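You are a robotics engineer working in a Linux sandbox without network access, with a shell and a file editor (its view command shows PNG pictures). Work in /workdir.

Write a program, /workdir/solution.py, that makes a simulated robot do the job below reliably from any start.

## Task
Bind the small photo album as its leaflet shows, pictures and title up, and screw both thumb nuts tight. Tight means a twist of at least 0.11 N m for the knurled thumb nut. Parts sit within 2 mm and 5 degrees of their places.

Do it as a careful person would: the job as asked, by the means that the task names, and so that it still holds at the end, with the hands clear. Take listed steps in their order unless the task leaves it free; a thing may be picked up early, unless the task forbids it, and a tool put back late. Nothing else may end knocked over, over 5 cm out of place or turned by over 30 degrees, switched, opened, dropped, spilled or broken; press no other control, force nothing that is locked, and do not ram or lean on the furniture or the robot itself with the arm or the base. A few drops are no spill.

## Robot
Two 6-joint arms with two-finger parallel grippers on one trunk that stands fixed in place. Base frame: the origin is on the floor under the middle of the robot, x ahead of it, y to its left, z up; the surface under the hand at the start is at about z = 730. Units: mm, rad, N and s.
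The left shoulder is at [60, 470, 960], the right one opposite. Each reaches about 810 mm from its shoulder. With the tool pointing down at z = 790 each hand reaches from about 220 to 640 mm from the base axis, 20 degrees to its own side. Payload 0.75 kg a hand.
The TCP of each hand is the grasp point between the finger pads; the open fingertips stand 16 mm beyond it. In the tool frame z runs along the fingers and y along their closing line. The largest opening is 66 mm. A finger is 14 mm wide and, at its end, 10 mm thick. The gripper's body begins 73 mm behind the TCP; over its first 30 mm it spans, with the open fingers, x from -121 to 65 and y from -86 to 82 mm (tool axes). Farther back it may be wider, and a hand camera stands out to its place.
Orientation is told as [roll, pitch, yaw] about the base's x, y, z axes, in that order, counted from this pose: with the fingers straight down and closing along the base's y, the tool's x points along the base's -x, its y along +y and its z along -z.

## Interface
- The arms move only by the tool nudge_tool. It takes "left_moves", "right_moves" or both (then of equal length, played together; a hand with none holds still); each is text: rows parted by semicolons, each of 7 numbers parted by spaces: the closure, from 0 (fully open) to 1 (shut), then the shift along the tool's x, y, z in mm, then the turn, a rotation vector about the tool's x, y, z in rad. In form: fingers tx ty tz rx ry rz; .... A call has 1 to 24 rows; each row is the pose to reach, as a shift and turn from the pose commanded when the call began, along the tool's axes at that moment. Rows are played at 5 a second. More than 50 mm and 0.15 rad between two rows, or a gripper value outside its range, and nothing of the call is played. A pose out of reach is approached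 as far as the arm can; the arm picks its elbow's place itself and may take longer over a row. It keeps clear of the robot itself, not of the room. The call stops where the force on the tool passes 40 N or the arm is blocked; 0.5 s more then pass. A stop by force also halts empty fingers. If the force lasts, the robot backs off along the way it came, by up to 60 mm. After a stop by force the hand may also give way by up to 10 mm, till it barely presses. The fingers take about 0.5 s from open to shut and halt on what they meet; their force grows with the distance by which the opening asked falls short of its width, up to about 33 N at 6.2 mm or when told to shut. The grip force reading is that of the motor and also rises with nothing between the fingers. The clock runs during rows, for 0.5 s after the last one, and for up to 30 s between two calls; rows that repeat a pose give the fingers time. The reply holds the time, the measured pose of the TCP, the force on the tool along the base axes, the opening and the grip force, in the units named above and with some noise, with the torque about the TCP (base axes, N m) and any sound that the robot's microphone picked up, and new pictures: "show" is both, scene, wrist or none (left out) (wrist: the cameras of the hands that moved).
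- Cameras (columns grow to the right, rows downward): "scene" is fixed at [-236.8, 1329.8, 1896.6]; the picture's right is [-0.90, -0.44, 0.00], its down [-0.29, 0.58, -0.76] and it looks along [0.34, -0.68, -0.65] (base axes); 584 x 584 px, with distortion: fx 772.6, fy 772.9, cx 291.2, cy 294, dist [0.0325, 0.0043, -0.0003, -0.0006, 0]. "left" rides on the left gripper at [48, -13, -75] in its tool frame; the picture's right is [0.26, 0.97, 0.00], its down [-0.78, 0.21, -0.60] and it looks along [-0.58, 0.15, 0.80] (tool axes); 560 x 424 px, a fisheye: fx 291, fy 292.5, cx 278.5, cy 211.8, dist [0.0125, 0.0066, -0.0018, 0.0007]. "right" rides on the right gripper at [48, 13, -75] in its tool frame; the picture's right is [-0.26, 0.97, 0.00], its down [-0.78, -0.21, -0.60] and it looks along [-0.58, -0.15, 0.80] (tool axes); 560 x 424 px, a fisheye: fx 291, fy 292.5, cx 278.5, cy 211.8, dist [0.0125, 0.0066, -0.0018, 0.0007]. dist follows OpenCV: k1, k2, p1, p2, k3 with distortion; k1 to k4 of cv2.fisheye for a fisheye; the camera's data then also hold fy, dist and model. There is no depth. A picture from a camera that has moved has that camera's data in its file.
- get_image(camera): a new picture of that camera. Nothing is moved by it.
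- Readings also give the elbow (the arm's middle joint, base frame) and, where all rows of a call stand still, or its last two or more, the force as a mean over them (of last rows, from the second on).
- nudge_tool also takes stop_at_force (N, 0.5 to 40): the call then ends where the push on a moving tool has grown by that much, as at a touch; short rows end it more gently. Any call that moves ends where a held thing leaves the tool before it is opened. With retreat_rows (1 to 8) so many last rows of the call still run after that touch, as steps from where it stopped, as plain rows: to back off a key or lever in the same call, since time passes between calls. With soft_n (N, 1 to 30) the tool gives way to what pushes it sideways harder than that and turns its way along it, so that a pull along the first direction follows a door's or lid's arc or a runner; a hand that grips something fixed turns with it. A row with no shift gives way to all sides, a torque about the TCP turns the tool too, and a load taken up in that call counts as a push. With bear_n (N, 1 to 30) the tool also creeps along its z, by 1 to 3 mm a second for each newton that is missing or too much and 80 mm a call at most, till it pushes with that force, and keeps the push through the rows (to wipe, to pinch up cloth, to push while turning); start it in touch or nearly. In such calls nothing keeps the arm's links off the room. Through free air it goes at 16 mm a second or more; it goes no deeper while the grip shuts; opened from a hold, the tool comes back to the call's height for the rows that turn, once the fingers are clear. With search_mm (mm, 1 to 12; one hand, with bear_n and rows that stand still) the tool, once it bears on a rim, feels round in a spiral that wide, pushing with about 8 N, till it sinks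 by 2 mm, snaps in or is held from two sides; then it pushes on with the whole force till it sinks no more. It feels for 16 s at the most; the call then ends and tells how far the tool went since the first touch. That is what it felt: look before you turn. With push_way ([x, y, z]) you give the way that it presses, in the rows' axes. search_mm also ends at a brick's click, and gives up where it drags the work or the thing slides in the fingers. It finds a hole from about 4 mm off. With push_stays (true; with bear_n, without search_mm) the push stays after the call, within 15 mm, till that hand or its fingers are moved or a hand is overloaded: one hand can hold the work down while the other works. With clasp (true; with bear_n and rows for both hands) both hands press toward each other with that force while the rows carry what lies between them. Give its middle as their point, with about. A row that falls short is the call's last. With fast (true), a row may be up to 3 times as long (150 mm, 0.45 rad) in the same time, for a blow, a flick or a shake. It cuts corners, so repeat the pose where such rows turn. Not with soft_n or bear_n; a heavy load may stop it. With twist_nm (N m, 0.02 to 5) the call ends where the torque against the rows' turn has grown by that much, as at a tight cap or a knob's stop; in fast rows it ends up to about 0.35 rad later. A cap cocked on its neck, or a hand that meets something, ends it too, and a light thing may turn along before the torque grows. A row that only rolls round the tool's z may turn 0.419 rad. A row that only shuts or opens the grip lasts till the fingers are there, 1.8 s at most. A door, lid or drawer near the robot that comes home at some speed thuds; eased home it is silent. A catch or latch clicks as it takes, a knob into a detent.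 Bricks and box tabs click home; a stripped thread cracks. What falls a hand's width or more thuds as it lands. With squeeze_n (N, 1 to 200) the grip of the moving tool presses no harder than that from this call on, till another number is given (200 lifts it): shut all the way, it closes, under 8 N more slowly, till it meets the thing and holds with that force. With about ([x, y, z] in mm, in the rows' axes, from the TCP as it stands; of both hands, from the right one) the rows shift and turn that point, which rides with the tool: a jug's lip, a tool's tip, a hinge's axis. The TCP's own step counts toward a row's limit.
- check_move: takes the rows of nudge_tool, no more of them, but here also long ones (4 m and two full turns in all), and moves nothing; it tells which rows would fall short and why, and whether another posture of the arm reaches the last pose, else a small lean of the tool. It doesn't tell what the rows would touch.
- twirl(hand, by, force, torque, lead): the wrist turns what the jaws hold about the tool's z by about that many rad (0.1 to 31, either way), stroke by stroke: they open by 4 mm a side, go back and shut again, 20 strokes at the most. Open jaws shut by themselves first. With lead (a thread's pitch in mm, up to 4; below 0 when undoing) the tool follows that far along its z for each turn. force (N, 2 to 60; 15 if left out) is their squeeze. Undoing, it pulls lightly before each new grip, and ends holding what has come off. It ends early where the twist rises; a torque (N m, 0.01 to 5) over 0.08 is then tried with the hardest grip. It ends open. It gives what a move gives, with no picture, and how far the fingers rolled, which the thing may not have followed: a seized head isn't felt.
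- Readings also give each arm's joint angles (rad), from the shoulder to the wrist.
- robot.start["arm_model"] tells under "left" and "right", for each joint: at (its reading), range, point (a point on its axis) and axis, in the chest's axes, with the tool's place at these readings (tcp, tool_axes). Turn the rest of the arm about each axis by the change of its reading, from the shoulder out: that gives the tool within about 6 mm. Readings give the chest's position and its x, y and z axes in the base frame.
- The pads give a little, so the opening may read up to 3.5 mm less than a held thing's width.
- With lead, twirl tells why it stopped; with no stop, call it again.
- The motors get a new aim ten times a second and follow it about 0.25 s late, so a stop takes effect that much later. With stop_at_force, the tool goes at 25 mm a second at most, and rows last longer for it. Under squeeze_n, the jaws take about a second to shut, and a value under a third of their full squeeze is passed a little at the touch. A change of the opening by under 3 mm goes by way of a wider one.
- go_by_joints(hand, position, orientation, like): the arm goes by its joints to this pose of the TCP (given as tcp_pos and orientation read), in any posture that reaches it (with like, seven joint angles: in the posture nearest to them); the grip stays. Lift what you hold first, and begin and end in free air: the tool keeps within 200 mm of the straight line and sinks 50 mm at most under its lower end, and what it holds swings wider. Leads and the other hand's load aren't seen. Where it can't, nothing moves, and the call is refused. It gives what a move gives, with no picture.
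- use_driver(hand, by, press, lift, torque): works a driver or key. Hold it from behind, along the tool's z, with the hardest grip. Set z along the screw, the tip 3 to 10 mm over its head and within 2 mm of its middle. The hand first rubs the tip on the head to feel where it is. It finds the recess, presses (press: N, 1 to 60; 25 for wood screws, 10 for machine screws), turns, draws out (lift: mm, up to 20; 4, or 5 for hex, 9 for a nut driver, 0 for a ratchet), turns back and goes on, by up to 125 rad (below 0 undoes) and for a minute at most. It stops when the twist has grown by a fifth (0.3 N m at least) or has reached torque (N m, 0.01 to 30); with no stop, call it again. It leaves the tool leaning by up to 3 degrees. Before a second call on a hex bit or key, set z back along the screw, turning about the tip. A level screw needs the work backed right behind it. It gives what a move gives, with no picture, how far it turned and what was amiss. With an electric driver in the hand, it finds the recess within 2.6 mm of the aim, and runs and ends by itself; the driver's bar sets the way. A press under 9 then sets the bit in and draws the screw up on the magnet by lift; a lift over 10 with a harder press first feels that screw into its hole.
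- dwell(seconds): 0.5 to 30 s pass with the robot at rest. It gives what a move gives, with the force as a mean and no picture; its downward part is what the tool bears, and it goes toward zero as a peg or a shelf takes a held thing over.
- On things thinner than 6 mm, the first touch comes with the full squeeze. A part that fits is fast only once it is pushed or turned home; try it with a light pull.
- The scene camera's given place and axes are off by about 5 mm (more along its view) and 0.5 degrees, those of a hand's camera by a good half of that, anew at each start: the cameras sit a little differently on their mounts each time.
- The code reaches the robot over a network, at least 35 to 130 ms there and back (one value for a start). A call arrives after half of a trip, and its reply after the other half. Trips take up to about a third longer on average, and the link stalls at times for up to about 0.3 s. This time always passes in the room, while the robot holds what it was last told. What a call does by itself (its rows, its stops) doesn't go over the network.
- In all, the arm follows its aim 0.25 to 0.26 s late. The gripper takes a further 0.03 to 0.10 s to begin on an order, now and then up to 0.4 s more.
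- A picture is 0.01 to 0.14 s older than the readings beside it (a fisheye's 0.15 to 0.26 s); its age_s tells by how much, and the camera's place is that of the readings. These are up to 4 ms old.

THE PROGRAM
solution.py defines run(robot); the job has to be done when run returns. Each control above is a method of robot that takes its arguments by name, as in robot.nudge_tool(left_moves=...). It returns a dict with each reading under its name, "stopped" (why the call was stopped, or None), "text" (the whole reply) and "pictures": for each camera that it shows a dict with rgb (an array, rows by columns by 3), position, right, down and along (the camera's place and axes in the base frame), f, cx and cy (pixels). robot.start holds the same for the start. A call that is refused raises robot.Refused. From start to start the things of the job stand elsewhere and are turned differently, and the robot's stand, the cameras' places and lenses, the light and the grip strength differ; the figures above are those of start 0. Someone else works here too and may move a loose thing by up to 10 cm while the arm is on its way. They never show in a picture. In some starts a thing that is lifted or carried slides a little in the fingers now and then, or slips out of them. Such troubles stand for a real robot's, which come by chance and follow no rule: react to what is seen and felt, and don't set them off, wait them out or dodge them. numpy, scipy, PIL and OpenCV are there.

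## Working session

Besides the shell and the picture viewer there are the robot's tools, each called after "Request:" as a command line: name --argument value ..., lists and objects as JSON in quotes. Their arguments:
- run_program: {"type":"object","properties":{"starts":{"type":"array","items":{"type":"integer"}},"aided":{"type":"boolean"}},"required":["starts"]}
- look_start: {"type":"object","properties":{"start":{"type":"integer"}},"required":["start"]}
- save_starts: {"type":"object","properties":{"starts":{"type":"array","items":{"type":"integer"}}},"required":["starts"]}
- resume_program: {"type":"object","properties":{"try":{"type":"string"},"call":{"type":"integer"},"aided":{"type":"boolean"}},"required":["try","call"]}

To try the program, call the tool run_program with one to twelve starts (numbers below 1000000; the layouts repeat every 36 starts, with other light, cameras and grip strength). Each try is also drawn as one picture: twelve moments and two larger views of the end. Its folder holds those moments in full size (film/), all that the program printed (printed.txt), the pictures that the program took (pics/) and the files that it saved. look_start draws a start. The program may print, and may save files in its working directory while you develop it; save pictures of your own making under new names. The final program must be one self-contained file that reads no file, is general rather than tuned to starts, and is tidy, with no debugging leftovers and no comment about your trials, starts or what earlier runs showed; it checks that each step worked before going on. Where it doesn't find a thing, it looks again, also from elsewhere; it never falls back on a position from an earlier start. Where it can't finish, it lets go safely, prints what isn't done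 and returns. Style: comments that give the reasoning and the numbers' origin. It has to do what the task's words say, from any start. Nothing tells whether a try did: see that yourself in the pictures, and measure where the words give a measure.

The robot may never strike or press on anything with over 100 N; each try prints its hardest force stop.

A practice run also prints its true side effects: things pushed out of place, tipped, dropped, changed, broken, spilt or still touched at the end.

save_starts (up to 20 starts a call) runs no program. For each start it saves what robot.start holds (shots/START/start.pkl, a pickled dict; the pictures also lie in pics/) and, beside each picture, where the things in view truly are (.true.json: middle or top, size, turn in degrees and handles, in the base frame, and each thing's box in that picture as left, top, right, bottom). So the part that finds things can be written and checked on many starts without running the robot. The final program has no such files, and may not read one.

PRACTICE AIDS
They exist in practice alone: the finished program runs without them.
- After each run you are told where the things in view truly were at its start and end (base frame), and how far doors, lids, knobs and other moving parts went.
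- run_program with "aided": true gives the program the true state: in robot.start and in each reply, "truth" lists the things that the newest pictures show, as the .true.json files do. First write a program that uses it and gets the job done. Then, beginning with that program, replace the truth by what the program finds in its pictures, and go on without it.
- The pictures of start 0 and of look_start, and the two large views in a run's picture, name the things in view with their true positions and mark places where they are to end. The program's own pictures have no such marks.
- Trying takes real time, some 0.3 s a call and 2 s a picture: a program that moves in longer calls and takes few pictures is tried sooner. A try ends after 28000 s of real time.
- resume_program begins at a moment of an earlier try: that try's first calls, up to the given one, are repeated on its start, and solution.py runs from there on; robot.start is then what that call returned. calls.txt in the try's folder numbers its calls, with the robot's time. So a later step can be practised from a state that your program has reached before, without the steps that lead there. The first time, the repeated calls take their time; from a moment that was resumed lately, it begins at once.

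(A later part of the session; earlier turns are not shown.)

```bash
cd /workdir && cat src/a_geometry.py src/b_kinematics.py src/c_camera.py
```

```text
"""Bind the small photo album: stack its leaves on the two posts and tighten both thumb nuts.

The arms' readings are some millimetres and degrees off, and a hole clears a post by about half a
millimetre. So the program first learns the arms' errors from the hand cameras' pictures of the
parts, then measures every part on the table, in the hand and on the stack by fitting its known
edges to a picture. Units are mm, rad and N; a pose is a 4 x 4 matrix in the base frame.
"""
import functools
import itertools

import cv2
import numpy as np
from scipy.spatial.transform import Rotation


# ------------------------------------------------------------------------------------ geometry

def turn(vector):
    """The rotation matrix of a rotation vector."""
    return cv2.Rodrigues(np.array(vector, float))[0]


def turn_of(matrix):
    """The rotation vector of a rotation matrix."""
    return Rotation.from_matrix(matrix).as_rotvec()


def unit(vector):
    return vector / np.linalg.norm(vector, axis=-1, keepdims=True)


def pose(shift=(0, 0, 0), rotation=(0, 0, 0)):
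    """A pose from a shift and a rotation, which is a vector or a matrix."""
    result = np.eye(4)
    result[:3, :3] = turn(rotation) if np.ndim(rotation) == 1 else rotation
    result[:3, 3] = shift
    return result


def inverse(place):
    return pose(-place[:3, 3] @ place[:3, :3], place[:3, :3].T)


def carry(place, points):
    """Points given in a pose's own axes, in the axes that the pose is given in."""
    return np.asarray(points, float) @ place[:3, :3].T + place[:3, 3]


def step_between(start, end):
    """Shift and turn (six numbers) from one pose to another, along the axes of the first."""
    relative = inverse(start) @ end
    return np.r_[relative[:3, 3], turn_of(relative[:3, :3])]


def stepped(place, step):
    return place @ pose(step[:3], step[3:])


def raised(place, height):
    return pose((0, 0, height)) @ place


def flat_pose(x, y, z, yaw):
    return pose((x, y, z), (0, 0, yaw))


def yaw_of(place):
    return np.arctan2(place[1, 0], place[0, 0])


def lean_of(place):
    """The angle between a pose's z axis and the vertical, whichever way it points."""
    return np.arccos(min(1.0, abs(place[2, 2])))


def spread(*sigmas):
    """A covariance from standard deviations."""
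    return np.diag(np.square(np.array(sigmas, float)))


def grid(xs, ys, z=0.0):
    """All points (x, y, z) of a level grid, as an array of rows (y) by columns (x) by 3."""
    x, y = np.meshgrid(xs, ys)
    return np.dstack([x, y, np.full(x.shape, float(z))])
# ---------------------------------------------------------------------------------- kinematics

JOINTS = [0, 1, 3, 4, 5, 6]                 # the third of the seven readings is no real joint
FINGERS_DOWN = np.diag([-1.0, 1.0, -1.0])   # the tool's axes at roll = pitch = yaw = 0
WRIST_TO_TCP = 200.0
NEAREST, FARTHEST = 200.0, 588.0            # the wrist's distance from the shoulder; stretched: 610

# The hand cameras' nominal places on the tool, from the robot's description.
CAMERA_MOUNT = {"left": pose((48, -13, -75), (-0.5435, -0.4184, 1.265)),
                "right": pose((48, 13, -75), (-0.4489, -0.5823, 1.760))}

# An arm's errors: six joint offsets (rad), the bend of the four loaded joints under the arm's
# weight (rad at a lever of 300 mm), and the camera's shift and turn on its mount. The spreads
# follow the description: joints off by degrees, the camera by some 3 mm and 0.3 degrees.
ERROR_USUAL = np.r_[np.zeros(6), -0.0015, 0.01, -0.007, -0.005, np.zeros(6)]
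ERROR_SIGMA = np.r_[0.02, 0.02, 0.02, 0.04, 0.03, 0.04, [0.004] * 4, 3, 3, 4, [0.003] * 3]


class Kinematics:
    """Turns joint readings into poses and back, as read or with the arm's errors taken out."""

    def __init__(self, start, side):
        model = start["arm_model"][side]
        chest = np.round(start["chest position"])
        self.side = side
        self.at = np.array(model["at"])[JOINTS]
        self.limits = np.array(model["range"])[JOINTS]
        self.points = np.array(model["point"])[JOINTS] + chest
        axes = np.array(model["axis"])[JOINTS]
        self.axes = axes / np.linalg.norm(axes, axis=1, keepdims=True)
        self.tool = pose(model["tcp"] + chest, turn_of(np.transpose(model["tool_axes"])))
        self.shoulder = self.points[1]
        self.errors = ERROR_USUAL.copy()

    def chain(self, joints):
        """The tool's pose as the robot would read it, and each joint's axis and point."""
        place, axes, points = np.eye(4), np.empty((6, 3)), np.empty((6, 3))
        for i in range(6):
            axes[i], points[i] = place[:3, :3] @ self.axes[i], carry(place, self.points[i])
            rotation = turn(self.axes[i] * (joints[i] - self.at[i]))
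            place = place @ pose(self.points[i] - rotation @ self.points[i], rotation)
        return place @ self.tool, axes, points

    def read_pose(self, joints):
        return self.chain(joints)[0]

    def jacobian(self, joints):
        """How the tool shifts and turns along the base's axes with each joint."""
        tool, axes, points = self.chain(joints)
        return tool, np.hstack([np.cross(axes, tool[:3, 3] - points), axes]).T

    def joints_for_reading(self, place, seed):
        """The joints nearest to the seed that read as this pose; None if it is out of reach."""
        joints = np.array(seed, float)
        for _ in range(30):
            tool, jacobian = self.jacobian(joints)
            miss = np.r_[place[:3, 3] - tool[:3, 3], turn_of(place[:3, :3] @ tool[:3, :3].T)]
            step = np.linalg.lstsq(jacobian, miss, rcond=None)[0]
            joints += step * min(1.0, 0.4 / max(abs(step).max(), 1e-9))
            if abs(step).max() < 1e-5:
                return joints
        return None

    def stretch(self, tools):
        """A cost for each pose of the tool: it grows near the end of the reach, then is endless."""
        distance = np.linalg.norm(tools[..., :3, 3] - WRIST_TO_TCP * tools[..., :3, 2]
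                                  - self.shoulder, axis=-1)
        return np.where((NEAREST + 15 < distance) & (distance < FARTHEST - 4),
                        np.maximum(0, distance - 540) / 100, np.inf)

    def joints_for(self, place):
        """The readings at which the tool truly stands at a pose; None if the arm can't take it."""
        def bearing(tool):
            wrist = carry(tool, (0, 0, -WRIST_TO_TCP)) - self.shoulder
            return np.arctan2(wrist[1], wrist[0]), np.linalg.norm(wrist)

        azimuth, distance = bearing(place)
        if not NEAREST < distance < FARTHEST:
            return None
        swing = azimuth - bearing(self.tool)[0]
        joints = np.array([self.at[0] + swing * self.axes[0, 2], 0.4, 1.2, 0, 1.5, self.at[5]])
        joints[5] += (yaw_of(place) - yaw_of(self.tool) - swing) * np.sign(self.axes[5, 2])
        joints = self.joints_for_reading(place, joints)
        if joints is None:
            return None
        joints -= self.slack(joints, self.errors)
        joints[5] = (joints[5] + np.pi) % (2 * np.pi) - np.pi
        room = np.minimum(joints - self.limits[:, 0], self.limits[:, 1] - joints).min()
        return joints if room > 0.08 and joints[4] > 0.35 else None     # a straight wrist locks

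    def slack(self, joints, errors):
        """By how much each joint truly stands beyond its reading."""
        tool, axes, points = self.chain(joints)

        def lever(joint, weight_at):
            arm = weight_at - points[joint]
            return (arm[0] * axes[joint, 1] - arm[1] * axes[joint, 0]) / 300

        hand, wrist = tool[:3, 3], points[4]
        load = [1.2 * lever(1, points[2]) + (lever(1, wrist) + lever(1, hand)) / 2,
                (lever(2, wrist) + lever(2, hand)) / 2, lever(3, hand), lever(4, hand)]
        return errors[:6] + np.r_[0, errors[6:10] * load, 0]

    def true_pose(self, joints, errors=None):
        errors = self.errors if errors is None else errors
        return self.read_pose(joints + self.slack(joints, errors))

    def mount(self, errors=None):
        """The camera's pose in the tool's axes."""
        errors = self.errors if errors is None else errors
        nominal = CAMERA_MOUNT[self.side]
        return pose(nominal[:3, 3] + errors[10:13], nominal[:3, :3] @ turn(errors[13:]))

    def camera_pose(self, joints, errors=None):
        return self.true_pose(joints, errors) @ self.mount(errors)
# ------------------------------------------------------------------------------------ pictures

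FULL_OPENING = 66.0
FINGERTIP = 16.0        # the fingertips stand this far beyond the TCP

# Each material's colour as (ln R/G, ln B/G), from its palest, under glare, to its deepest.
# The table's wood is the reference for a camera's colour cast.
TABLE_COLOUR = np.array([0.29, -0.31])
COLOURS = {"table": ((0.21, -0.17), (0.35, -0.42)), "pine": ((0.13, -0.17), (0.26, -0.44)),
           "pink": ((0.28, 0.06), (0.34, 0.07)), "grey": ((0.03, 0.04), (0.05, -0.01)),
           "brown": ((0.44, -0.16), (0.68, -0.48)), "orange": ((0.46, -0.50), (0.56, -0.62)),
           "yellow": ((0.13, -0.64), (0.16, -0.85)), "brass": ((0.22, -0.66), (0.30, -0.95)),
           "green": ((-0.18, -0.30), (-0.32, -0.50)), "blue": ((-0.14, 0.19), (-0.28, 0.33)),
           "knurl": ((0.40, -0.86), (0.52, -1.28))}      # brass that mirrors the table


def colour_table():
    """For each material, its likelihood over colours from -1.28 to 1.27 by 0.01."""
    span = np.arange(-128, 128) / 100
    chroma, likes = grid(span, span)[..., :2], {}
    for name, (pale, deep) in COLOURS.items():
        way = np.subtract(deep, pale)
        off = chroma - pale - np.clip((chroma - pale) @ way / (way @ way), 0, 1)[..., None] * way
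        likes[name] = (1 + (off ** 2).sum(2) / 0.07 ** 2) ** -4
    total = sum(likes.values()) + 0.01
    table = {name: like / total for name, like in likes.items()}
    table["bare"] = table["table"] + table["pine"] + table["pink"]
    # In shade the yellow page comes close to brass, and polished brass close to yellow.
    table["yellow"], table["brass"] = (table["yellow"] + table["brass"] / 2,
                                       table["brass"] + table["knurl"] + table["yellow"] / 2)
    return {name: np.float32(like) for name, like in table.items()}


COLOUR_TABLE = colour_table()


def finger_outline(opening, side):
    """The tip's two corners and the edges that run up from them, in the tool's axes.

    These are the lines of a finger that the hand's camera sees against the background.
    """
    inner = side * opening / 2
    return (np.array([8.69, inner + side * 0.11, 16.79]), np.array([0.19, side * 0.49, -1]),
            np.array([-1.36, inner - side * 0.12, 16.03]), np.array([-0.35, side * 0.09, -1]))


def sample(image, pixels):
    """The image's values at pixels (rows by columns by 2), interpolated; zero outside it."""
    return cv2.remap(image, pixels.astype(np.float32), None, cv2.INTER_LINEAR)


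def chroma_of(rgb):
    logs = np.log(rgb + 4)
    return np.dstack([logs[..., 0] - logs[..., 1], logs[..., 2] - logs[..., 1]])


class View:
    """A picture of a hand's camera, with the joint readings at which it was taken."""

    def __init__(self, kinematics, picture, joints, opening):
        self.kinematics, self.joints, self.opening = kinematics, joints, opening
        self.picture = picture["rgb"]
        self.focal = np.array([picture["f"], picture["fy"]])
        self.centre = np.array([picture["cx"], picture["cy"]])
        self.distortion = np.array(picture["dist"])
        self.chroma, self.level, self.sightings = None, 100.0, {}
        self.refresh()

    def refresh(self):
        """Works out again what depends on the arm's errors."""
        self.tool = self.kinematics.true_pose(self.joints)
        self.pose = self.tool @ self.kinematics.mount()
        self.clear = self.clear_of_hand()

    @property
    @functools.lru_cache(maxsize=6)
    def rgb(self):
        return cv2.GaussianBlur(self.picture.astype(np.float32), (0, 0), 0.7)

    def lens(self, points):
        """Pixels of points that are given in the camera's axes."""
        radius = np.hypot(points[..., 0], points[..., 1]) + 1e-9
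        angle = np.minimum(np.arctan2(radius, points[..., 2]), 1.4)
        (k1, k2, k3, k4), square = self.distortion, angle * angle
        bent = angle * (1 + square * (k1 + square * (k2 + square * (k3 + square * k4))))
        return points[..., :2] * (bent / radius)[..., None] * self.focal + self.centre

    def pixels(self, points):
        return self.lens(carry(inverse(self.pose), points))

    def clear_of_hand(self):
        """1 where the picture shows the room, 0 at the fingers and the lens's dark corners."""
        height, width = self.picture.shape[:2]
        clear = np.zeros((height, width), np.uint8)
        cv2.circle(clear, (width // 2, height // 2), 305, 1, -1)
        clear[:2] = clear[-45:] = clear[:, :2] = clear[:, -2:] = 0
        from_tool = inverse(self.kinematics.mount())
        for side in (1, -1):
            near, up_near, far, up_far = finger_outline(self.opening, side)
            inner = side * self.opening / 2
            blade = [corner + up * rise for rise in (0, 15, 30, 45, 60, 80)
                     for corner, up in ((near, up_near), (far, up_far))]
            blade += [near + (0.05 * rise, side * 0.56 * rise, -rise) for rise in (30, 60)]
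            bracket = [(x, inner + side * y, z) for x in (-5, 19) for y in (12, 46)
                       for z in (-27, -70)]
            for solid in (blade, bracket):
                outline = cv2.convexHull(np.int32(self.lens(carry(from_tool, solid)).round()))
                cv2.fillConvexPoly(clear, outline, 0)
                cv2.polylines(clear, [outline], True, 0, 3)
        return clear

    def balance(self, cast):
        """Takes the camera's colour cast out, and gauges the exposure by the wood in view."""
        rgb = self.rgb
        steps = np.uint16(np.clip((chroma_of(rgb) - np.float32(cast)) * 100 + 128.5, 0, 255))
        self.chroma = steps[..., 0] + 256 * steps[..., 1]       # an index into the colour table
        light, clear = rgb @ np.full(3, 1 / 3, np.float32), self.clear > 0
        wood = np.r_[light[clear & (self.colour("table") > 0.6)],
                     light[clear & (self.colour("pine") > 0.6)] / 1.3]
        self.level = np.median(wood) if len(wood) > 2000 else 100.0

    def colour(self, name):
        """For each pixel, how likely it is to show this material."""
        like = COLOUR_TABLE[name].take(self.chroma)
        if name == "grey":
            like *= np.clip((1.0 - self.rgb[..., 1] / self.level) / 0.25, 0, 1)
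        if name == "brass":     # a lamp's reflection in it is overexposed
            red, green, blue = cv2.split(self.picture)
            like[(red > 245) & (green > 215) & (blue < 225)] = 1
        return like


def colour_cast(views):
    """A camera's colour cast: how far the commonest wood-like colour is from the table's."""
    chroma = np.vstack([chroma_of(view.rgb)[::4, ::4][view.clear[::4, ::4] > 0] for view in views])
    middle = TABLE_COLOUR
    for radius in (0.2, 0.15, 0.1, 0.07, 0.07, 0.07):
        middle = chroma[np.linalg.norm(chroma - middle, axis=1) < radius].mean(0)
    return middle - TABLE_COLOUR


def calibrate_mount(views):
    """Finds the camera's place on the tool from the open fingers' outline.

    The fingers stay put in the pictures while the room changes, so the pictures' mean shows them
    dark on an even ground. Returns the mount's six errors and their information matrix.
    """
    view, kinematics = views[0], views[0].kinematics
    mean = cv2.GaussianBlur(np.mean([v.picture.mean(2) for v in views], 0), (0, 0), 0.7)
    points, along = [], []
    for side in (1, -1):
        near, up_near, far, up_far = finger_outline(FULL_OPENING, side)
        for start, way, steps in ((far, up_far, np.linspace(3, 22, 14)),
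                                  (near, up_near, np.linspace(3, 22, 14)),
                                  (near, far - near, (0.3, 0.5, 0.7))):
            points += [start + way * step for step in steps]
            along += [way * (side if way is up_near else -side)] * len(steps)
    points, along = np.array(points), np.array(along)

    def shown(mount_errors, spots):
        return view.lens(carry(inverse(kinematics.mount(np.r_[np.zeros(10), mount_errors])), spots))

    errors, prior = np.zeros(6), np.diag(ERROR_SIGMA[10:] ** -2.0)
    for reach in (24, 16, 10, 5, 3, 3):
        pixels = shown(errors, points)
        outward = (shown(errors, points + 0.01 * along) - pixels)[:, ::-1] * (1, -1)
        outward /= np.linalg.norm(outward, axis=1, keepdims=True)
        offsets = np.arange(-reach - 1, reach + 1.1, 0.5)
        light = sample(np.float32(mean), pixels[:, None] + offsets[:, None] * outward[:, None])
        rise = light[:, 2:] - light[:, :-2]
        edge = offsets[1:-1][0] + 0.5 * peak_places(rise, np.argmax(rise[:, 1:-1], 1) + 1)
        slopes = np.column_stack([((shown(errors + d, points) - pixels) * outward).sum(1) / 1e-4
                                  for d in np.eye(6) * 1e-4])
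        step = np.zeros(6)
        for _ in range(4):
            weight = 3 / (1 + ((edge - slopes @ step) / max(0.5, reach / 4)) ** 2)
            information = slopes.T @ (slopes * weight[:, None]) + prior
            step = np.linalg.solve(information, slopes.T @ (weight * edge) - prior @ errors)
        errors += step
    return errors, information


def peak_places(curves, peaks):
    """Where the curves (rows) peak, between their samples, given one inner sample for each."""
    rows = np.arange(len(curves)).reshape((-1,) + (1,) * (peaks.ndim - 1))
    before, top, after = (curves[rows, peaks + k] for k in (-1, 0, 1))
    return peaks + np.clip(0.5 * (before - after) / np.minimum(before - 2 * top + after, -1e-6),
                           -0.5, 0.5)
```

```bash
cd /workdir && cat src/d_shapes.py src/f_calibration.py
```

```text
# ------------------------------------------------------------------------------ the parts' shapes

# A part's origin is the middle of its underside. For the leaves x runs along the length, and +y
# is the side of the holes. The sizes were measured on the parts.
TABLE, JIG_TOP = 730.0, 744.0
LENGTH, LEAF_WIDTH, SPACER_WIDTH = 170.0, 58.0, 15.0
HOLE_X, HOLE_Y, HOLE_RADIUS = 60.0, 21.5, 3.0
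PAGE_BOARD, PAGE_PHOTOS, SPACER, COVER = 2.0, 5.0, 3.0, 4.0     # heights
POST_TOP = 36.0                                                 # over the back cover's underside
NUT_WIDTH, NUT_HEIGHT, NUT_HEAD = 17.0, 13.0, 8.5               # the head's middle is that high
NUT_RIMS = ((7.6, 13.0), (8.5, 12.1), (8.5, 4.5), (5.5, 0.0))   # radius and height
NUT_SINKS = 3.5                                                 # over a post's tip, to the thread

# What an edge looks like: a step where the part's colour ends, the start of a white border, a
# thin bright line, or the mere end of a colour.
OUTLINE, WHITE, LINE, HUE = range(4)


def rectangle(x0, x1, y0, y1, z, look, wall=0.0, step=4.0, inward=False):
    """Edge points as rows of place (3), outward direction (2), look and the wall's height."""
    rows = []
    for start, end, outward in (((x0, y0), (x1, y0), (0, -1)), ((x0, y1), (x1, y1), (0, 1)),
                                ((x0, y0), (x0, y1), (-1, 0)), ((x1, y0), (x1, y1), (1, 0))):
        length = np.hypot(*np.subtract(end, start))
        count = max(5, int(length / step))
        for share in np.linspace(2.5 / length, 1 - 2.5 / length, count):
            spot = np.add(start, np.subtract(end, start) * share)
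            rows.append([*spot, z, *np.multiply(outward, -1 if inward else 1), look, wall])
    return rows


def ring(count):
    """Level directions, evenly spaced."""
    angles = np.arange(count) * 2 * np.pi / count
    return np.column_stack([np.cos(angles), np.sin(angles), np.zeros(count)])


def holes(y, thickness):
    return [[x + HOLE_RADIUS * c, y + HOLE_RADIUS * s, thickness, -c, -s, OUTLINE, thickness]
            for x in (-HOLE_X, HOLE_X) for c, s, _ in ring(10)]


def patch(length, width, z=0.0, step=4.0, middle=(0, 0)):
    """Points that cover a level rectangle."""
    spans = [at + np.linspace(-size / 2, size / 2, int(size / step) + 2)
             for at, size in zip(middle, (length, width))]
    return grid(*spans, z).reshape(-1, 3)


class Shape:
    """What is known of a kind of flat part: its size, its colour and the edges that show."""

    def __init__(self, name, colour, width, thickness, edges, hole_y=HOLE_Y, length=LENGTH):
        self.name, self.colour, self.hole_y = name, colour, hole_y
        self.length, self.width, self.thickness = length, width, thickness
        self.is_page = name.endswith("page")
        self.height = PAGE_PHOTOS if self.is_page else thickness
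        edges = np.array(edges, float)
        self.points, self.looks, self.walls = edges[:, :3], edges[:, 5], edges[:, 6]
        self.outward = np.column_stack([edges[:, 3:5], np.zeros(len(edges))])
        # Points that are sure to show the part's own colour.
        self.core = patch(length - 10, 2, thickness, middle=(0, 0.9 * hole_y))

    def edges_from(self, eye):
        """The edge points for an eye, their outward and lengthwise directions, and which show."""
        points = self.points.copy()
        sight = eye - points
        facing = (sight * self.outward).sum(1) / np.maximum(sight[:, 2], 1)
        # A wall that faces the camera ends at its foot. On a page it is much darker than the top,
        # which makes two close edges, and the raised photos hide the far edges beside them.
        points[:, 2] -= self.walls * (facing > 0)
        usable = sight[:, 2] > 10
        if self.is_page:
            hidden = (facing < -0.6) & (points[:, 1] < 10)
            usable &= (self.looks != OUTLINE) | ((facing < 0.15) & ~hidden)
        return points, self.outward, np.cross((0, 0, 1), self.outward), usable

    def top(self, step=4.0, margin=0.0):
        """Points that cover the part's upper side, or reach over it by a margin."""
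        points = patch(self.length + 2 * margin, self.width + 2 * margin, self.thickness, step)
        points[(points[:, 1] < 8.5) & self.is_page, 2] = PAGE_PHOTOS
        return points


class Nut(Shape):
    """A thumb nut is round and may lie any way up, so its edges are those of its silhouette."""

    RIMS = np.vstack([ring(48) * radius + (0, 0, height) for radius, height in NUT_RIMS])

    def __init__(self):
        super().__init__("thumb nut", "brass", NUT_WIDTH, NUT_HEIGHT,
                         [[0, 0, 0, 0, 0, HUE, 0]] * 32, 0.0, NUT_WIDTH)
        self.core = ring(6) * 3 + (0, 0, NUT_HEAD)

    def edges_from(self, eye):
        sight = unit(np.array([0, 0, NUT_HEAD]) - eye)
        outward = ring(len(self.looks)) @ np.linalg.svd(sight[None])[2][::-1]
        rays = self.RIMS - eye
        points = self.RIMS[np.argmax(rays @ outward.T / (rays @ sight)[:, None], 0)]
        return points, outward, np.cross(sight, outward), np.ones(len(points), bool)

    def top(self, step=4.0, margin=0.0):
        layers = np.vstack([patch(*[NUT_WIDTH + 2 * margin] * 2, z, step)
                            for z in np.linspace(4, NUT_HEIGHT, int(9 / step) + 2)])
        return layers[np.hypot(*layers[:, :2].T) <= NUT_WIDTH / 2 + margin]


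def board_outline(width, thickness):
    return rectangle(-LENGTH / 2, LENGTH / 2, -width / 2, width / 2, thickness, OUTLINE, thickness)


def page_shape(colour):
    photos = [row for x in (-54, 0, 54) for row in
              rectangle(x - 25.5, x + 25.5, -25.4, 7.6, PAGE_PHOTOS, WHITE, step=6, inward=True)]
    return Shape(colour + " page", colour, LEAF_WIDTH, PAGE_BOARD,
                 board_outline(LEAF_WIDTH, PAGE_BOARD) + photos + holes(HOLE_Y, PAGE_BOARD))


PAGES = [page_shape(colour) for colour in ("blue", "orange", "yellow", "green")]
BACK_COVER = Shape("back cover", "brown", LEAF_WIDTH, COVER, board_outline(LEAF_WIDTH, COVER))
FRONT_COVER = Shape("front cover", "brown", LEAF_WIDTH, COVER,
                    board_outline(LEAF_WIDTH, COVER) + holes(HOLE_Y, COVER)
                    + rectangle(-54, 54, -20.7, 2.0, COVER, LINE))
SPACER_STRIP = Shape("spacer", "grey", SPACER_WIDTH, SPACER,
                     board_outline(SPACER_WIDTH, SPACER) + holes(0, SPACER), hole_y=0.0)
NUT = Nut()

# The leaflet's order, from the back cover up.
LEAVES = [shape for page in PAGES for shape in (page, SPACER_STRIP)] + [FRONT_COVER]

# The wooden fixtures, as level patches: length, width, height above the table and middle.
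REST_WIDTH, REST_LENGTHS = 92.0, (430.0, 156.0)
JIG = [(210, 92, 14, (0, 0))] + [piece for a in (-1, 1) for piece in (
    (35, 10, 19, (a * 62.5, 34.5)), (35, 10, 19, (a * 62.5, -34.5)),    # blocks beside the cover
    (10, 40, 19, (a * 90, 0)), (24, 26, 16, (a * 117, 0)),              # end block and bracket
    (5, 5, JIG_TOP - TABLE + POST_TOP, (a * HOLE_X, HOLE_Y)))]


def rest_patches(length):
    """A rest is a board with a rail along each side."""
    return [(length, REST_WIDTH, 6, (0, 0)), (length, 12, 16, (0, 40)), (length, 12, 16, (0, -40))]
# --------------------------------------------------------------------------------- calibration

# What the error model leaves unexplained between one posture and another.
POSTURE_DOUBT = spread(0.3, 0.3, 0.3, 0.002, 0.002, 0.002)


class Sighting:
    """A resting part's pose relative to the camera in one picture."""

    def __init__(self, fit):
        view = fit.views[0]
        self.key, self.kinematics, self.joints = fit.shape, view.kinematics, view.joints
        self.relative, self.support = inverse(view.pose) @ fit.pose, fit.support
        self.information = fit.information @ np.linalg.inv(np.eye(6)
                                                           + POSTURE_DOUBT @ fit.information)

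    def place(self, errors=None):
        return self.kinematics.camera_pose(self.joints, errors) @ self.relative


def calibrate(priors, sightings):
    """Sets the arms' errors so that all sightings of each part agree; returns the parts' poses.

    `priors` gives each arm's kinematics its expected errors and their information matrix.
    The back cover lies level in its jig, which ties the result to the table.
    """
    places = {}
    for sighting in sorted(sightings, key=lambda s: np.trace(s.information[:3, :3])):
        places[sighting.key] = sighting.place()
    count = len(ERROR_USUAL)
    slots = {arm: count * i + np.arange(count) for i, arm in enumerate(priors)}
    slots.update({key: count * len(priors) + 6 * i + np.arange(6) for i, key in enumerate(places)})
    for tolerance in (100, 40, 15, 8, 4, 3, 3):
        size = count * len(priors) + 6 * len(places)
        normal, pull = np.eye(size) * 1e-4, np.zeros(size)

        def add(columns, slopes, miss, information):
            normal[np.ix_(columns, columns)] += slopes.T @ information @ slopes
            pull[columns] -= slopes.T @ information @ miss

        for arm, (expected, information) in priors.items():
            add(slots[arm], np.eye(count), arm.errors - expected, information)
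        if BACK_COVER in places:
            jig = places[BACK_COVER]
            slopes = np.zeros((3, 6))
            slopes[0, 2], slopes[1, 4], slopes[2, 3] = 1, -1, 1
            add(slots[BACK_COVER], slopes, np.array([jig[2, 3] - JIG_TOP, jig[2, 0], jig[2, 1]]),
                np.linalg.inv(spread(1.0, 0.002, 0.002)))
        nudged = {}
        for sighting in sightings:
            arm, joints = sighting.kinematics, sighting.joints
            if id(joints) not in nudged:
                nudged[id(joints)] = [arm.camera_pose(joints, arm.errors + nudge)
                                      for nudge in np.diag(ERROR_SIGMA) * 1e-3]
            seen = sighting.place()
            changes = inverse(seen) @ np.array(nudged[id(joints)]) @ sighting.relative
            slopes = np.hstack([changes[:, :3, 3], changes[:, [2, 0, 1], [1, 2, 0]]]).T
            miss = step_between(places[sighting.key], seen)
            sighting.misfit = np.sqrt(max(0, miss @ sighting.information @ miss))
            add(np.r_[slots[arm], slots[sighting.key]],
                np.hstack([slopes / (ERROR_SIGMA * 1e-3), -np.eye(6)]), miss,
                sighting.information / (1 + (sighting.misfit / tolerance) ** 2) ** 2)
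        step = np.linalg.solve(normal, pull)
        for arm in priors:
            arm.errors = arm.errors + step[slots[arm]]
        places = {key: stepped(place, step[slots[key]]) for key, place in places.items()}
    return places
```

```bash
cd /workdir && cat src/e_fitting.py src/g_arm.py
```

```text
# ------------------------------------------------------------------ fitting a shape to pictures

class Edges:
    """The places in one picture where a shape's edges may be, near where a pose puts them."""

    def __init__(self, view, shape, place, covariance):
        self.view = view
        points, outward, along, usable = shape.edges_from(carry(inverse(place), view.pose[:3, 3]))
        to_camera = inverse(view.pose) @ place
        pixels, beside, beyond = (view.lens(carry(to_camera, points + way))
                                  for way in (0, 0.1 * along, 0.1 * outward))
        normals = (beside - pixels)[:, ::-1] * (1, -1)
        normals *= (np.sign(((beyond - pixels) * normals).sum(1))
                    / (np.linalg.norm(normals, axis=1) + 1e-9))[:, None]
        usable &= sample(view.clear, pixels[None])[0] > 0
        self.index = np.flatnonzero(usable)
        self.points, self.normals = points[usable], normals[usable]
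        self.reach = 2.0
        self.found, self.strength = np.zeros((2, len(self.points), 3))
        # How far each edge moves across its line with a step of the pose.
        steps = np.vstack([np.zeros(3), np.eye(3) * 0.01])[:, None]
        across = (view.lens(carry(to_camera, self.points + steps)) * self.normals).sum(2)
        shifts = (across[1:] - across[0]).T / 0.01
        self.slopes = np.hstack([shifts, np.cross(self.points, shifts)])
        if usable.any():
            sigma = np.sqrt(((self.slopes @ covariance) * self.slopes).sum(1))
            self.search(shape, pixels[usable], shape.looks[usable], np.minimum(2 + 2.2 * sigma, 30))

    def search(self, shape, pixels, looks, reaches):
        """Keeps the three best edges on the line across each point."""
        self.reach = np.percentile(reaches, 80)
        offsets = np.arange(-np.ceil(reaches.max()) - 3, np.ceil(reaches.max()) + 3.1, 0.5)
        lines = pixels[:, None] + offsets[:, None] * self.normals[:, None]
        aside = 1.2 * self.normals[:, None, ::-1] * (1, -1)
        rgb, own = (sum(sample(image, lines + k * aside) for k in (-1, 0, 1)) / 3
                    for image in (self.view.rgb, self.view.colour(shape.colour)))
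        rgb /= self.view.level

        def at(values, shift):
            return values[:, 6 + shift:len(offsets) - 6 + shift]

        red, green, blue = cv2.split(rgb)
        white, light = np.minimum(np.minimum(red, green), blue), (red + green + blue) / 3
        signal = np.choose(looks.astype(int)[:, None], [
            np.sqrt(sum((at(tone, 1) - at(tone, -1)) ** 2 for tone in (red, green, blue))),
            2 * (at(white, 1) - at(white, -1)),
            2 * at(light, 0) - at(light, 3) - at(light, -3),
            (at(own, -2) - at(own, 2)) / 3])
        inside = np.maximum(at(own, -3), at(own, -5))
        ends = inside * (1 - np.minimum(at(own, 4), at(own, 6)))
        gate = np.choose(looks.astype(int)[:, None], [
            ends,
            np.clip((at(white, 3) - 0.9) / 0.3, 0, 1) * np.clip(3 * inside, 0.3, 1),
            np.minimum(at(own, 6), at(own, -6)) / 2 + 0.5,
            ends])
        clear = sample(self.view.clear, lines) > 0
        score = np.clip(signal / 0.12, 0, 1) * gate * at(clear, 2) * at(clear, -2)
        score *= np.abs(at(offsets[None], 0)) <= reaches[:, None]
        score = score[:, 1:-1] * ((signal[:, 1:-1] >= signal[:, :-2])
                                  & (signal[:, 1:-1] > signal[:, 2:]))
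        best = np.argsort(-score, axis=1)[:, :3]
        self.strength = np.take_along_axis(score, best, 1)
        self.found = offsets[6] + 0.5 * peak_places(signal, best + 1)

    def match(self, step, scale):
        """After a step of the pose: for each point, the likeliest edge's distance and weight."""
        misses = self.found - (self.slopes @ step)[:, None]
        weights = self.strength / (1 + (misses / scale) ** 2) ** 2
        rows, best = np.arange(len(misses)), weights.argmax(1)
        return misses[rows, best], weights[rows, best]


class Fit:
    """The pose that best lays a shape's edges on those of some pictures, given a first guess.

    `support` counts the edge points that were found and `share` is their part of those in view.
    Steps and covariances are along the part's own axes.
    """

    def __init__(self, shape, views, guess, covariance):
        self.shape, self.views, self.pose = shape, views, guess
        prior, doubt = np.linalg.inv(covariance), covariance
        for done in (1, 2, 3):
            self.edges = [Edges(view, shape, self.pose, doubt) for view in views]
            gone, step = step_between(guess, self.pose), np.zeros(6)
            # Far edges count at first; then the scale narrows to a pixel.
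            for scale in np.geomspace(max(e.reach for e in self.edges) * 0.8, 1.2, 7):
                self.information, pull = np.zeros((6, 6)), np.zeros(6)
                for edges in self.edges:
                    misses, weights = edges.match(step, scale)
                    weighted = edges.slopes.T * weights / max(scale / 2, 1) ** 2
                    self.information += weighted @ edges.slopes
                    pull += weighted @ misses
                self.covariance = np.linalg.inv(self.information + prior)
                step = step + self.covariance @ (pull - prior @ (gone + step))
            self.pose = stepped(self.pose, step)
            self.weights = [edges.match(step, 1.8)[1] for edges in self.edges]
            self.support = sum(weights.sum() for weights in self.weights)
            self.share = self.support / max(1, sum(map(len, self.weights)))
            if self.share < 0.15:
                break
            doubt = 2 * self.covariance + covariance * 0.1 ** done

    def share_of(self, chosen):
        """The share that was found of some of the shape's points, and how many were in view."""
        weights = np.concatenate([w[chosen[e.index]] for w, e in zip(self.weights, self.edges)])
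        return weights.sum() / max(1, len(weights)), len(weights)


class Plan:
    """A picture redrawn as seen from straight above, on a level plane, 2 mm to a cell."""

    CELL = 2.0

    def __init__(self, view, height):
        eye = view.pose[:3, 3]
        reach = 1.6 * (eye[2] - height)     # to about 60 degrees off the plumb line
        span = np.arange(-reach, reach, self.CELL)
        self.view, self.spots = view, grid(span + eye[0], span + eye[1], height)
        self.pixels = np.float32(view.pixels(self.spots))
        self.seen = np.float32(sample(view.clear, self.pixels) > 0)
        self.bare = self.colour("bare")

    def colour(self, name):
        return sample(self.view.colour(name), self.pixels) * self.seen

    def bars(self, colour, width, most):
        """Poses of the likeliest bars of this colour and width and of the leaves' length.

        Bare table counts against a bar; what is hidden or covered by other parts counts neither
        way, and the same colour beside or beyond it counts against it.
        """
        own = self.colour(colour)
        layers = np.dstack([own - self.bare, own])
        steps = (5.0, 2.0 if width < 30 else 3.0)
        size = (round(LENGTH / steps[0]) | 1, round(width / steps[1]) - 1 | 1)
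        peaks = []
        for turned, place_of in turned_maps(layers, cv2.blur(own, (5, 5)) > 0.7, self.spots, steps,
                                            (26, 8), 5):
            fill, near, far = (box_sum(turned[..., k], (size[0] + 2 * a, size[1] + 2 * b))
                               for k, a, b in ((0, 0, 0), (1, 1, 1), (1, 3, 4)))
            score = (fill - 1.2 * (far - near)) * steps[0] * steps[1] / (LENGTH * width)
            tops = (score > 0.22) & (score >= cv2.dilate(score, np.ones((5, 15))))
            peaks += [(score[y, x], place_of(x, y)) for y, x in np.argwhere(tops)]
        chosen = []
        for _, bar in sorted(peaks, key=lambda peak: -peak[0]):
            if len(chosen) < most and not any(overlap(bar, other, width) > 0.6 for other in chosen):
                chosen.append(bar)
        return chosen

    def dots(self, colour):
        """Poses of the spots of this colour that are about as large as a thumb nut."""
        own = self.colour(colour)
        score = cv2.GaussianBlur(own, (0, 0), 2) - cv2.blur(own, (19, 19))
        tops = (score > 0.5) & (score >= cv2.dilate(score, np.ones((11, 11))))
        return [pose(spot) for spot in self.spots[tops][:6]]


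def box_sum(image, size):
    return cv2.boxFilter(image, -1, size, normalize=False, borderType=cv2.BORDER_CONSTANT)


def turned_maps(image, marked, spots, steps, margin, degrees):
    """The marked part of a map, redrawn at each yaw with cells of the given two sizes in mm.

    With each drawing comes a function that tells the pose of one of its cells.
    """
    marks = np.argwhere(marked)[:, ::-1]
    if len(marks) < 40:
        return
    cell = spots[0, 1, 0] - spots[0, 0, 0]
    image = cv2.blur(image, (2, 2), anchor=(0, 0))
    for yaw in np.radians(np.arange(0, 180, degrees)):
        axes = turn((0, 0, yaw))[:2, :2] * steps / cell
        cells = marks @ np.linalg.inv(axes).T
        low, high = cells.min(0) - margin, cells.max(0) + margin
        warp = np.column_stack([axes, axes @ low])

        def place_of(x, y, warp=warp, yaw=yaw):
            return flat_pose(*(spots[0, 0] + np.r_[warp @ (x, y, 1) + 0.5, 0] * cell), yaw)

        yield cv2.warpAffine(image, warp, tuple(np.int32(high - low).tolist()),
                             flags=cv2.INTER_LINEAR | cv2.WARP_INVERSE_MAP), place_of


def overlap(place, other, width):
    """The share of a bar's middle line that runs within another bar, seen from above."""
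    line = carry(place, np.linspace(-LENGTH / 2, LENGTH / 2, 18)[:, None] * (1, 0, 0))
    line = (line - other[:3, 3]) @ turn((0, 0, yaw_of(other)))
    return np.mean((abs(line[:, 0]) < LENGTH / 2 + 30) & (abs(line[:, 1]) < 0.6 * width))


HALF_TURN = pose(rotation=(0, 0, np.pi))


def first_doubt(view, place):
    """How far a part may be from a guess made on a level plane: mostly along the line of sight."""
    sight = carry(inverse(place), view.pose[:3, 3])
    sight = np.r_[sight / sight[2], 0, 0, 0]
    return spread(4, 2, 1, 0.12, 0.1, 0.03) + np.outer(sight, sight) * 9 ** 2


def find_in_view(shape, plan):
    """The fits of a kind of part that one picture bears out, the best first."""
    if shape is NUT:
        marks = [raised(dot, NUT_HEIGHT - NUT_HEAD) for dot in plan.dots(shape.colour)]
    elif shape.is_page:
        # The photos break up a page's colour, so it is found by the plain strip with the holes.
        marks = [bar @ flip @ pose((0, -18.5, 0)) for bar in plan.bars(shape.colour, 21, 2)
                 for flip in (np.eye(4), HALF_TURN)]
    else:
        marks = plan.bars(shape.colour, shape.width, 6 if shape is SPACER_STRIP else 3)
        marks += [bar @ HALF_TURN for bar in marks if shape is not SPACER_STRIP]
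    guesses = [raised(mark, -shape.thickness) for mark in marks]
    fits = [Fit(shape, [plan.view], guess, first_doubt(plan.view, guess)) for guess in guesses]
    return sorted(filter(believable, fits), key=lambda fit: -fit.support)


def believable(fit):
    """Whether enough of a shape's edges were found, and those that tell it from look-alikes."""
    shape = fit.shape
    if fit.support < (8 if shape is NUT else 25) or fit.share < (0.25 if shape is SPACER_STRIP else 0.35):
        return False
    if shape.is_page or shape is FRONT_COVER:
        share, count = fit.share_of(shape.looks != OUTLINE)
        return share > 0.3 and count >= 10
    return True


def fit_nut(views, guess):
    """Tries a nut upright, on its side and on its head; upright wins unless it fits worse."""
    middle = carry(guess, (0, 0, NUT_HEAD))
    ways = [(0, 0), (0, np.pi)] + [(yaw, np.pi / 2) for yaw in np.arange(8) * np.pi / 4]
    fits = [Fit(NUT, views, flat_pose(*middle, yaw) @ pose(rotation=(0, tip, 0))
                @ pose((0, 0, -NUT_HEAD)), spread(4, 4, 4, 0.12, 0.12, 0.01)) for yaw, tip in ways]
    return max(fits, key=lambda fit: fit.support * (1.1 if fit is fits[0] else 1))
# ------------------------------------------------------------------------------------ the arms

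TRAVEL_HEIGHT = 860.0       # of the TCP: what it holds clears the posts by more than 60 mm
# While a joint turns backward or forward, its aim leads it by about this much (rad), against its
# friction and the arm's weight. These are first values; each arm learns its own as it moves.
LEADS = np.array([[-2, -30, -12, -2, -5, -2], [2, 3, 3, 2, 4, 2]]) / 1000


class Setback(Exception):
    """A step didn't work out as planned; the job looks afresh and tries again."""


def tool_pose(x, y, z, yaw, tilt=0.0):
    """Fingers down, the camera toward the yaw; a tilt lowers the camera's side."""
    return flat_pose(x, y, z, yaw + np.pi) @ pose(rotation=FINGERS_DOWN @ turn((0, -tilt, 0)))


class Arm:
    """Moves one hand to true poses, allowing for the arm's errors, its sag and its friction."""

    def __init__(self, robot, side):
        self.robot, self.side = robot, side
        self.kinematics = Kinematics(robot.start, side)
        self.read(robot.start)
        self.aim, self.leads = self.joints, LEADS.copy()
        self.closure, self.cast = 0.0, None

    def read(self, reply):
        # The tool's pose is read more finely than the joints are, so they are taken from it.
        rotation = Rotation.from_euler("xyz", reply[self.side + "_orientation"]).as_matrix()
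        reading = pose(reply[self.side + "_tcp_pos"], rotation @ FINGERS_DOWN)
        joints = np.array(reply[self.side + "_joint angles"])[JOINTS]
        finer = self.kinematics.joints_for_reading(reading, joints)
        self.joints = joints if finer is None else finer
        self.opening = reply[self.side + "_gripper_width"]

    @property
    def tool(self):
        return self.kinematics.true_pose(self.joints)

    def reaches(self, *places):
        return all(self.kinematics.joints_for(place) is not None for place in places)

    def joints_for(self, place):
        joints = self.kinematics.joints_for(place)
        if joints is None:
            raise Setback(f"the {self.side} hand can't reach {place[:3, 3].round()}")
        return joints

    def play(self, aims, **options):
        """Commands one row for each of the joints' aims. Rows count from the last command."""
        while len(aims):
            start = self.kinematics.read_pose(self.aim)
            steps = (step_between(start, self.kinematics.read_pose(aim)) for aim in aims[:24])
            steps = list(itertools.takewhile(lambda step: np.linalg.norm(step[3:]) < 2.6, steps))
            rows = ";".join(" ".join(f"{number:.5f}" for number in (self.closure, *step))
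                            for step in steps)
            reply = self.robot.nudge_tool(**{self.side + "_moves": rows}, **options)
            self.aim, aims = aims[len(steps) - 1], aims[len(steps):]
            self.read(reply)
            record(self, 'play', reply)  # dbg
            if reply["stopped"]:
                self.aim = self.joints + self.leads.mean(0)
                raise Setback(f"the {self.side} hand was stopped: {reply['stopped']}")
        return reply

    def take_aim(self):
        """Commands the arm to where it stands, so that its last command is known again."""
        reading = self.kinematics.read_pose(self.joints)
        orientation = Rotation.from_matrix(reading[:3, :3] @ FINGERS_DOWN).as_euler("xyz")
        self.aim = self.joints
        self.read(self.robot.go_by_joints(
            hand=self.side, position=reading[:3, 3].tolist(), orientation=orientation.tolist(),
            like=np.insert(self.joints, 2, 0).tolist()))

    def follow(self, path, learn=True):
        """Takes the joints along a path. Their aims first take up the friction, then lead them."""
        before, wanted = self.joints, path[-1] - self.joints
        way, lead = (wanted > 0).astype(int), self.aim - before
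        needed = self.leads[way, range(6)]
        if learn:       # a joint that is still stuck under the usual lead needs more
            needed = np.where((lead - needed) * wanted > 0, lead, needed)
        needed = np.where(abs(wanted) > 0.001, needed, self.aim - path[-1])
        self.play([joints + lead + (needed - lead) * min(1.0, (row + 1) / 2)
                   for row, joints in enumerate([before, *path])])
        if learn:
            gain = 0.7 * ((self.joints - before) * np.sign(wanted) > 0.004)
            self.leads[way, range(6)] += gain * (self.aim - self.joints - self.leads[way, range(6)])
        record(self, 'follow', dict(before=before, goal=path[-1], learn=learn))  # dbg

    def relax(self):
        """Stops pressing: each joint's aim goes to where its friction alone holds it."""
        self.play([self.joints + self.leads.mean(0)] * 2)

    def trim(self, place, points, tolerance):
        """Brings points that ride with the tool over the spots where a pose would put them.

        The big joints stick and slip by more than a millimetre, so the wrist does it alone.
        Returns how far the worst point still is off.
        """
        for left in range(5, -1, -1):
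            tool, jacobian = self.kinematics.jacobian(self.joints)
            misses = (carry(place, points) - carry(self.tool, points))[:, :2]
            worst = np.linalg.norm(misses, axis=1).max()
            if worst < tolerance or worst > 5 or not left:
                say('      trim', 5 - left, 'worst %.2f' % worst)  # dbg
                return worst
            slopes = np.vstack([(jacobian[:3, 3:].T + np.cross(jacobian[3:, 3:].T, lever)).T[:2]
                                for lever in np.asarray(points) @ tool[:3, :3].T])
            step = np.linalg.solve(slopes.T @ slopes + 400 * np.eye(3), slopes.T @ misses.ravel())
            self.follow([self.joints + np.r_[0, 0, 0, step] * share for share in self.eased(3)])

    @staticmethod
    def eased(rows):
        """Shares of a way that set off and arrive gently, at most 1.6 / rows apart."""
        rows = max(3, int(np.ceil(rows)))
        return (1 - np.cos(np.arange(1, rows + 1) * np.pi / rows)) / 2

    def glide(self, place, pace=20.0, learn=True):
        """Goes straight to a pose nearby, at about `pace` mm a row."""
        start = self.tool
        step = step_between(start, place)
        rows = max(np.linalg.norm(step[:3]) / pace, np.linalg.norm(step[3:]) / 0.07)
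        path, last = [], self.joints
        for share in self.eased(rows):
            last = self.kinematics.joints_for_reading(stepped(start, step * share), last)
            if last is None:
                raise Setback(f"the {self.side} hand can't reach {place[:3, 3].round()}")
            path.append(last - self.kinematics.slack(last, self.kinematics.errors))
        self.follow(path, learn)

    def swing(self, goal):
        """Turns all joints evenly, which keeps a hand that points down at about its height."""
        way = [self.kinematics.read_pose(joints) for joints in np.linspace(self.joints, goal, 9)]
        steps = np.array([step_between(*pair) for pair in itertools.pairwise(way)])
        rows = 8 * np.linalg.norm(steps.reshape(-1, 2, 3) / [[27], [0.082]], axis=2).max()
        self.follow([self.joints + (goal - self.joints) * share for share in self.eased(rows)])

    def rise(self, height=TRAVEL_HEIGHT):
        missing = height - self.tool[2, 3]
        if missing > 10:
            self.glide(raised(self.tool, missing))

    def travel(self, place):
        """Goes to a pose by way of the travelling height."""
        above = raised(place, max(0.0, TRAVEL_HEIGHT - place[2, 3]))
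        goal = self.joints_for(above)
        self.rise()
        self.swing(goal)
        if above[2, 3] > place[2, 3]:
            self.glide(place)

    def park(self):
        """Draws the hand back to its own side, clear of the work and of the other arm."""
        side = np.sign(self.kinematics.shoulder[1])
        self.travel(tool_pose(330, side * 500, 980, np.pi))

    def grip(self, opening, **options):
        self.closure = np.clip(1 - opening / FULL_OPENING, 0, 1)
        self.play([self.aim] * 3, **options)

    def look(self):
        """A picture, taken after the arm has had time to come to rest."""
        picture = self.play([self.aim] * 2, show="wrist")["pictures"][self.side]
        view = View(self.kinematics, picture, self.joints, self.opening)
        if self.cast is not None:
            view.balance(self.cast)
        record(self, 'look', view)  # dbg
        return view
```

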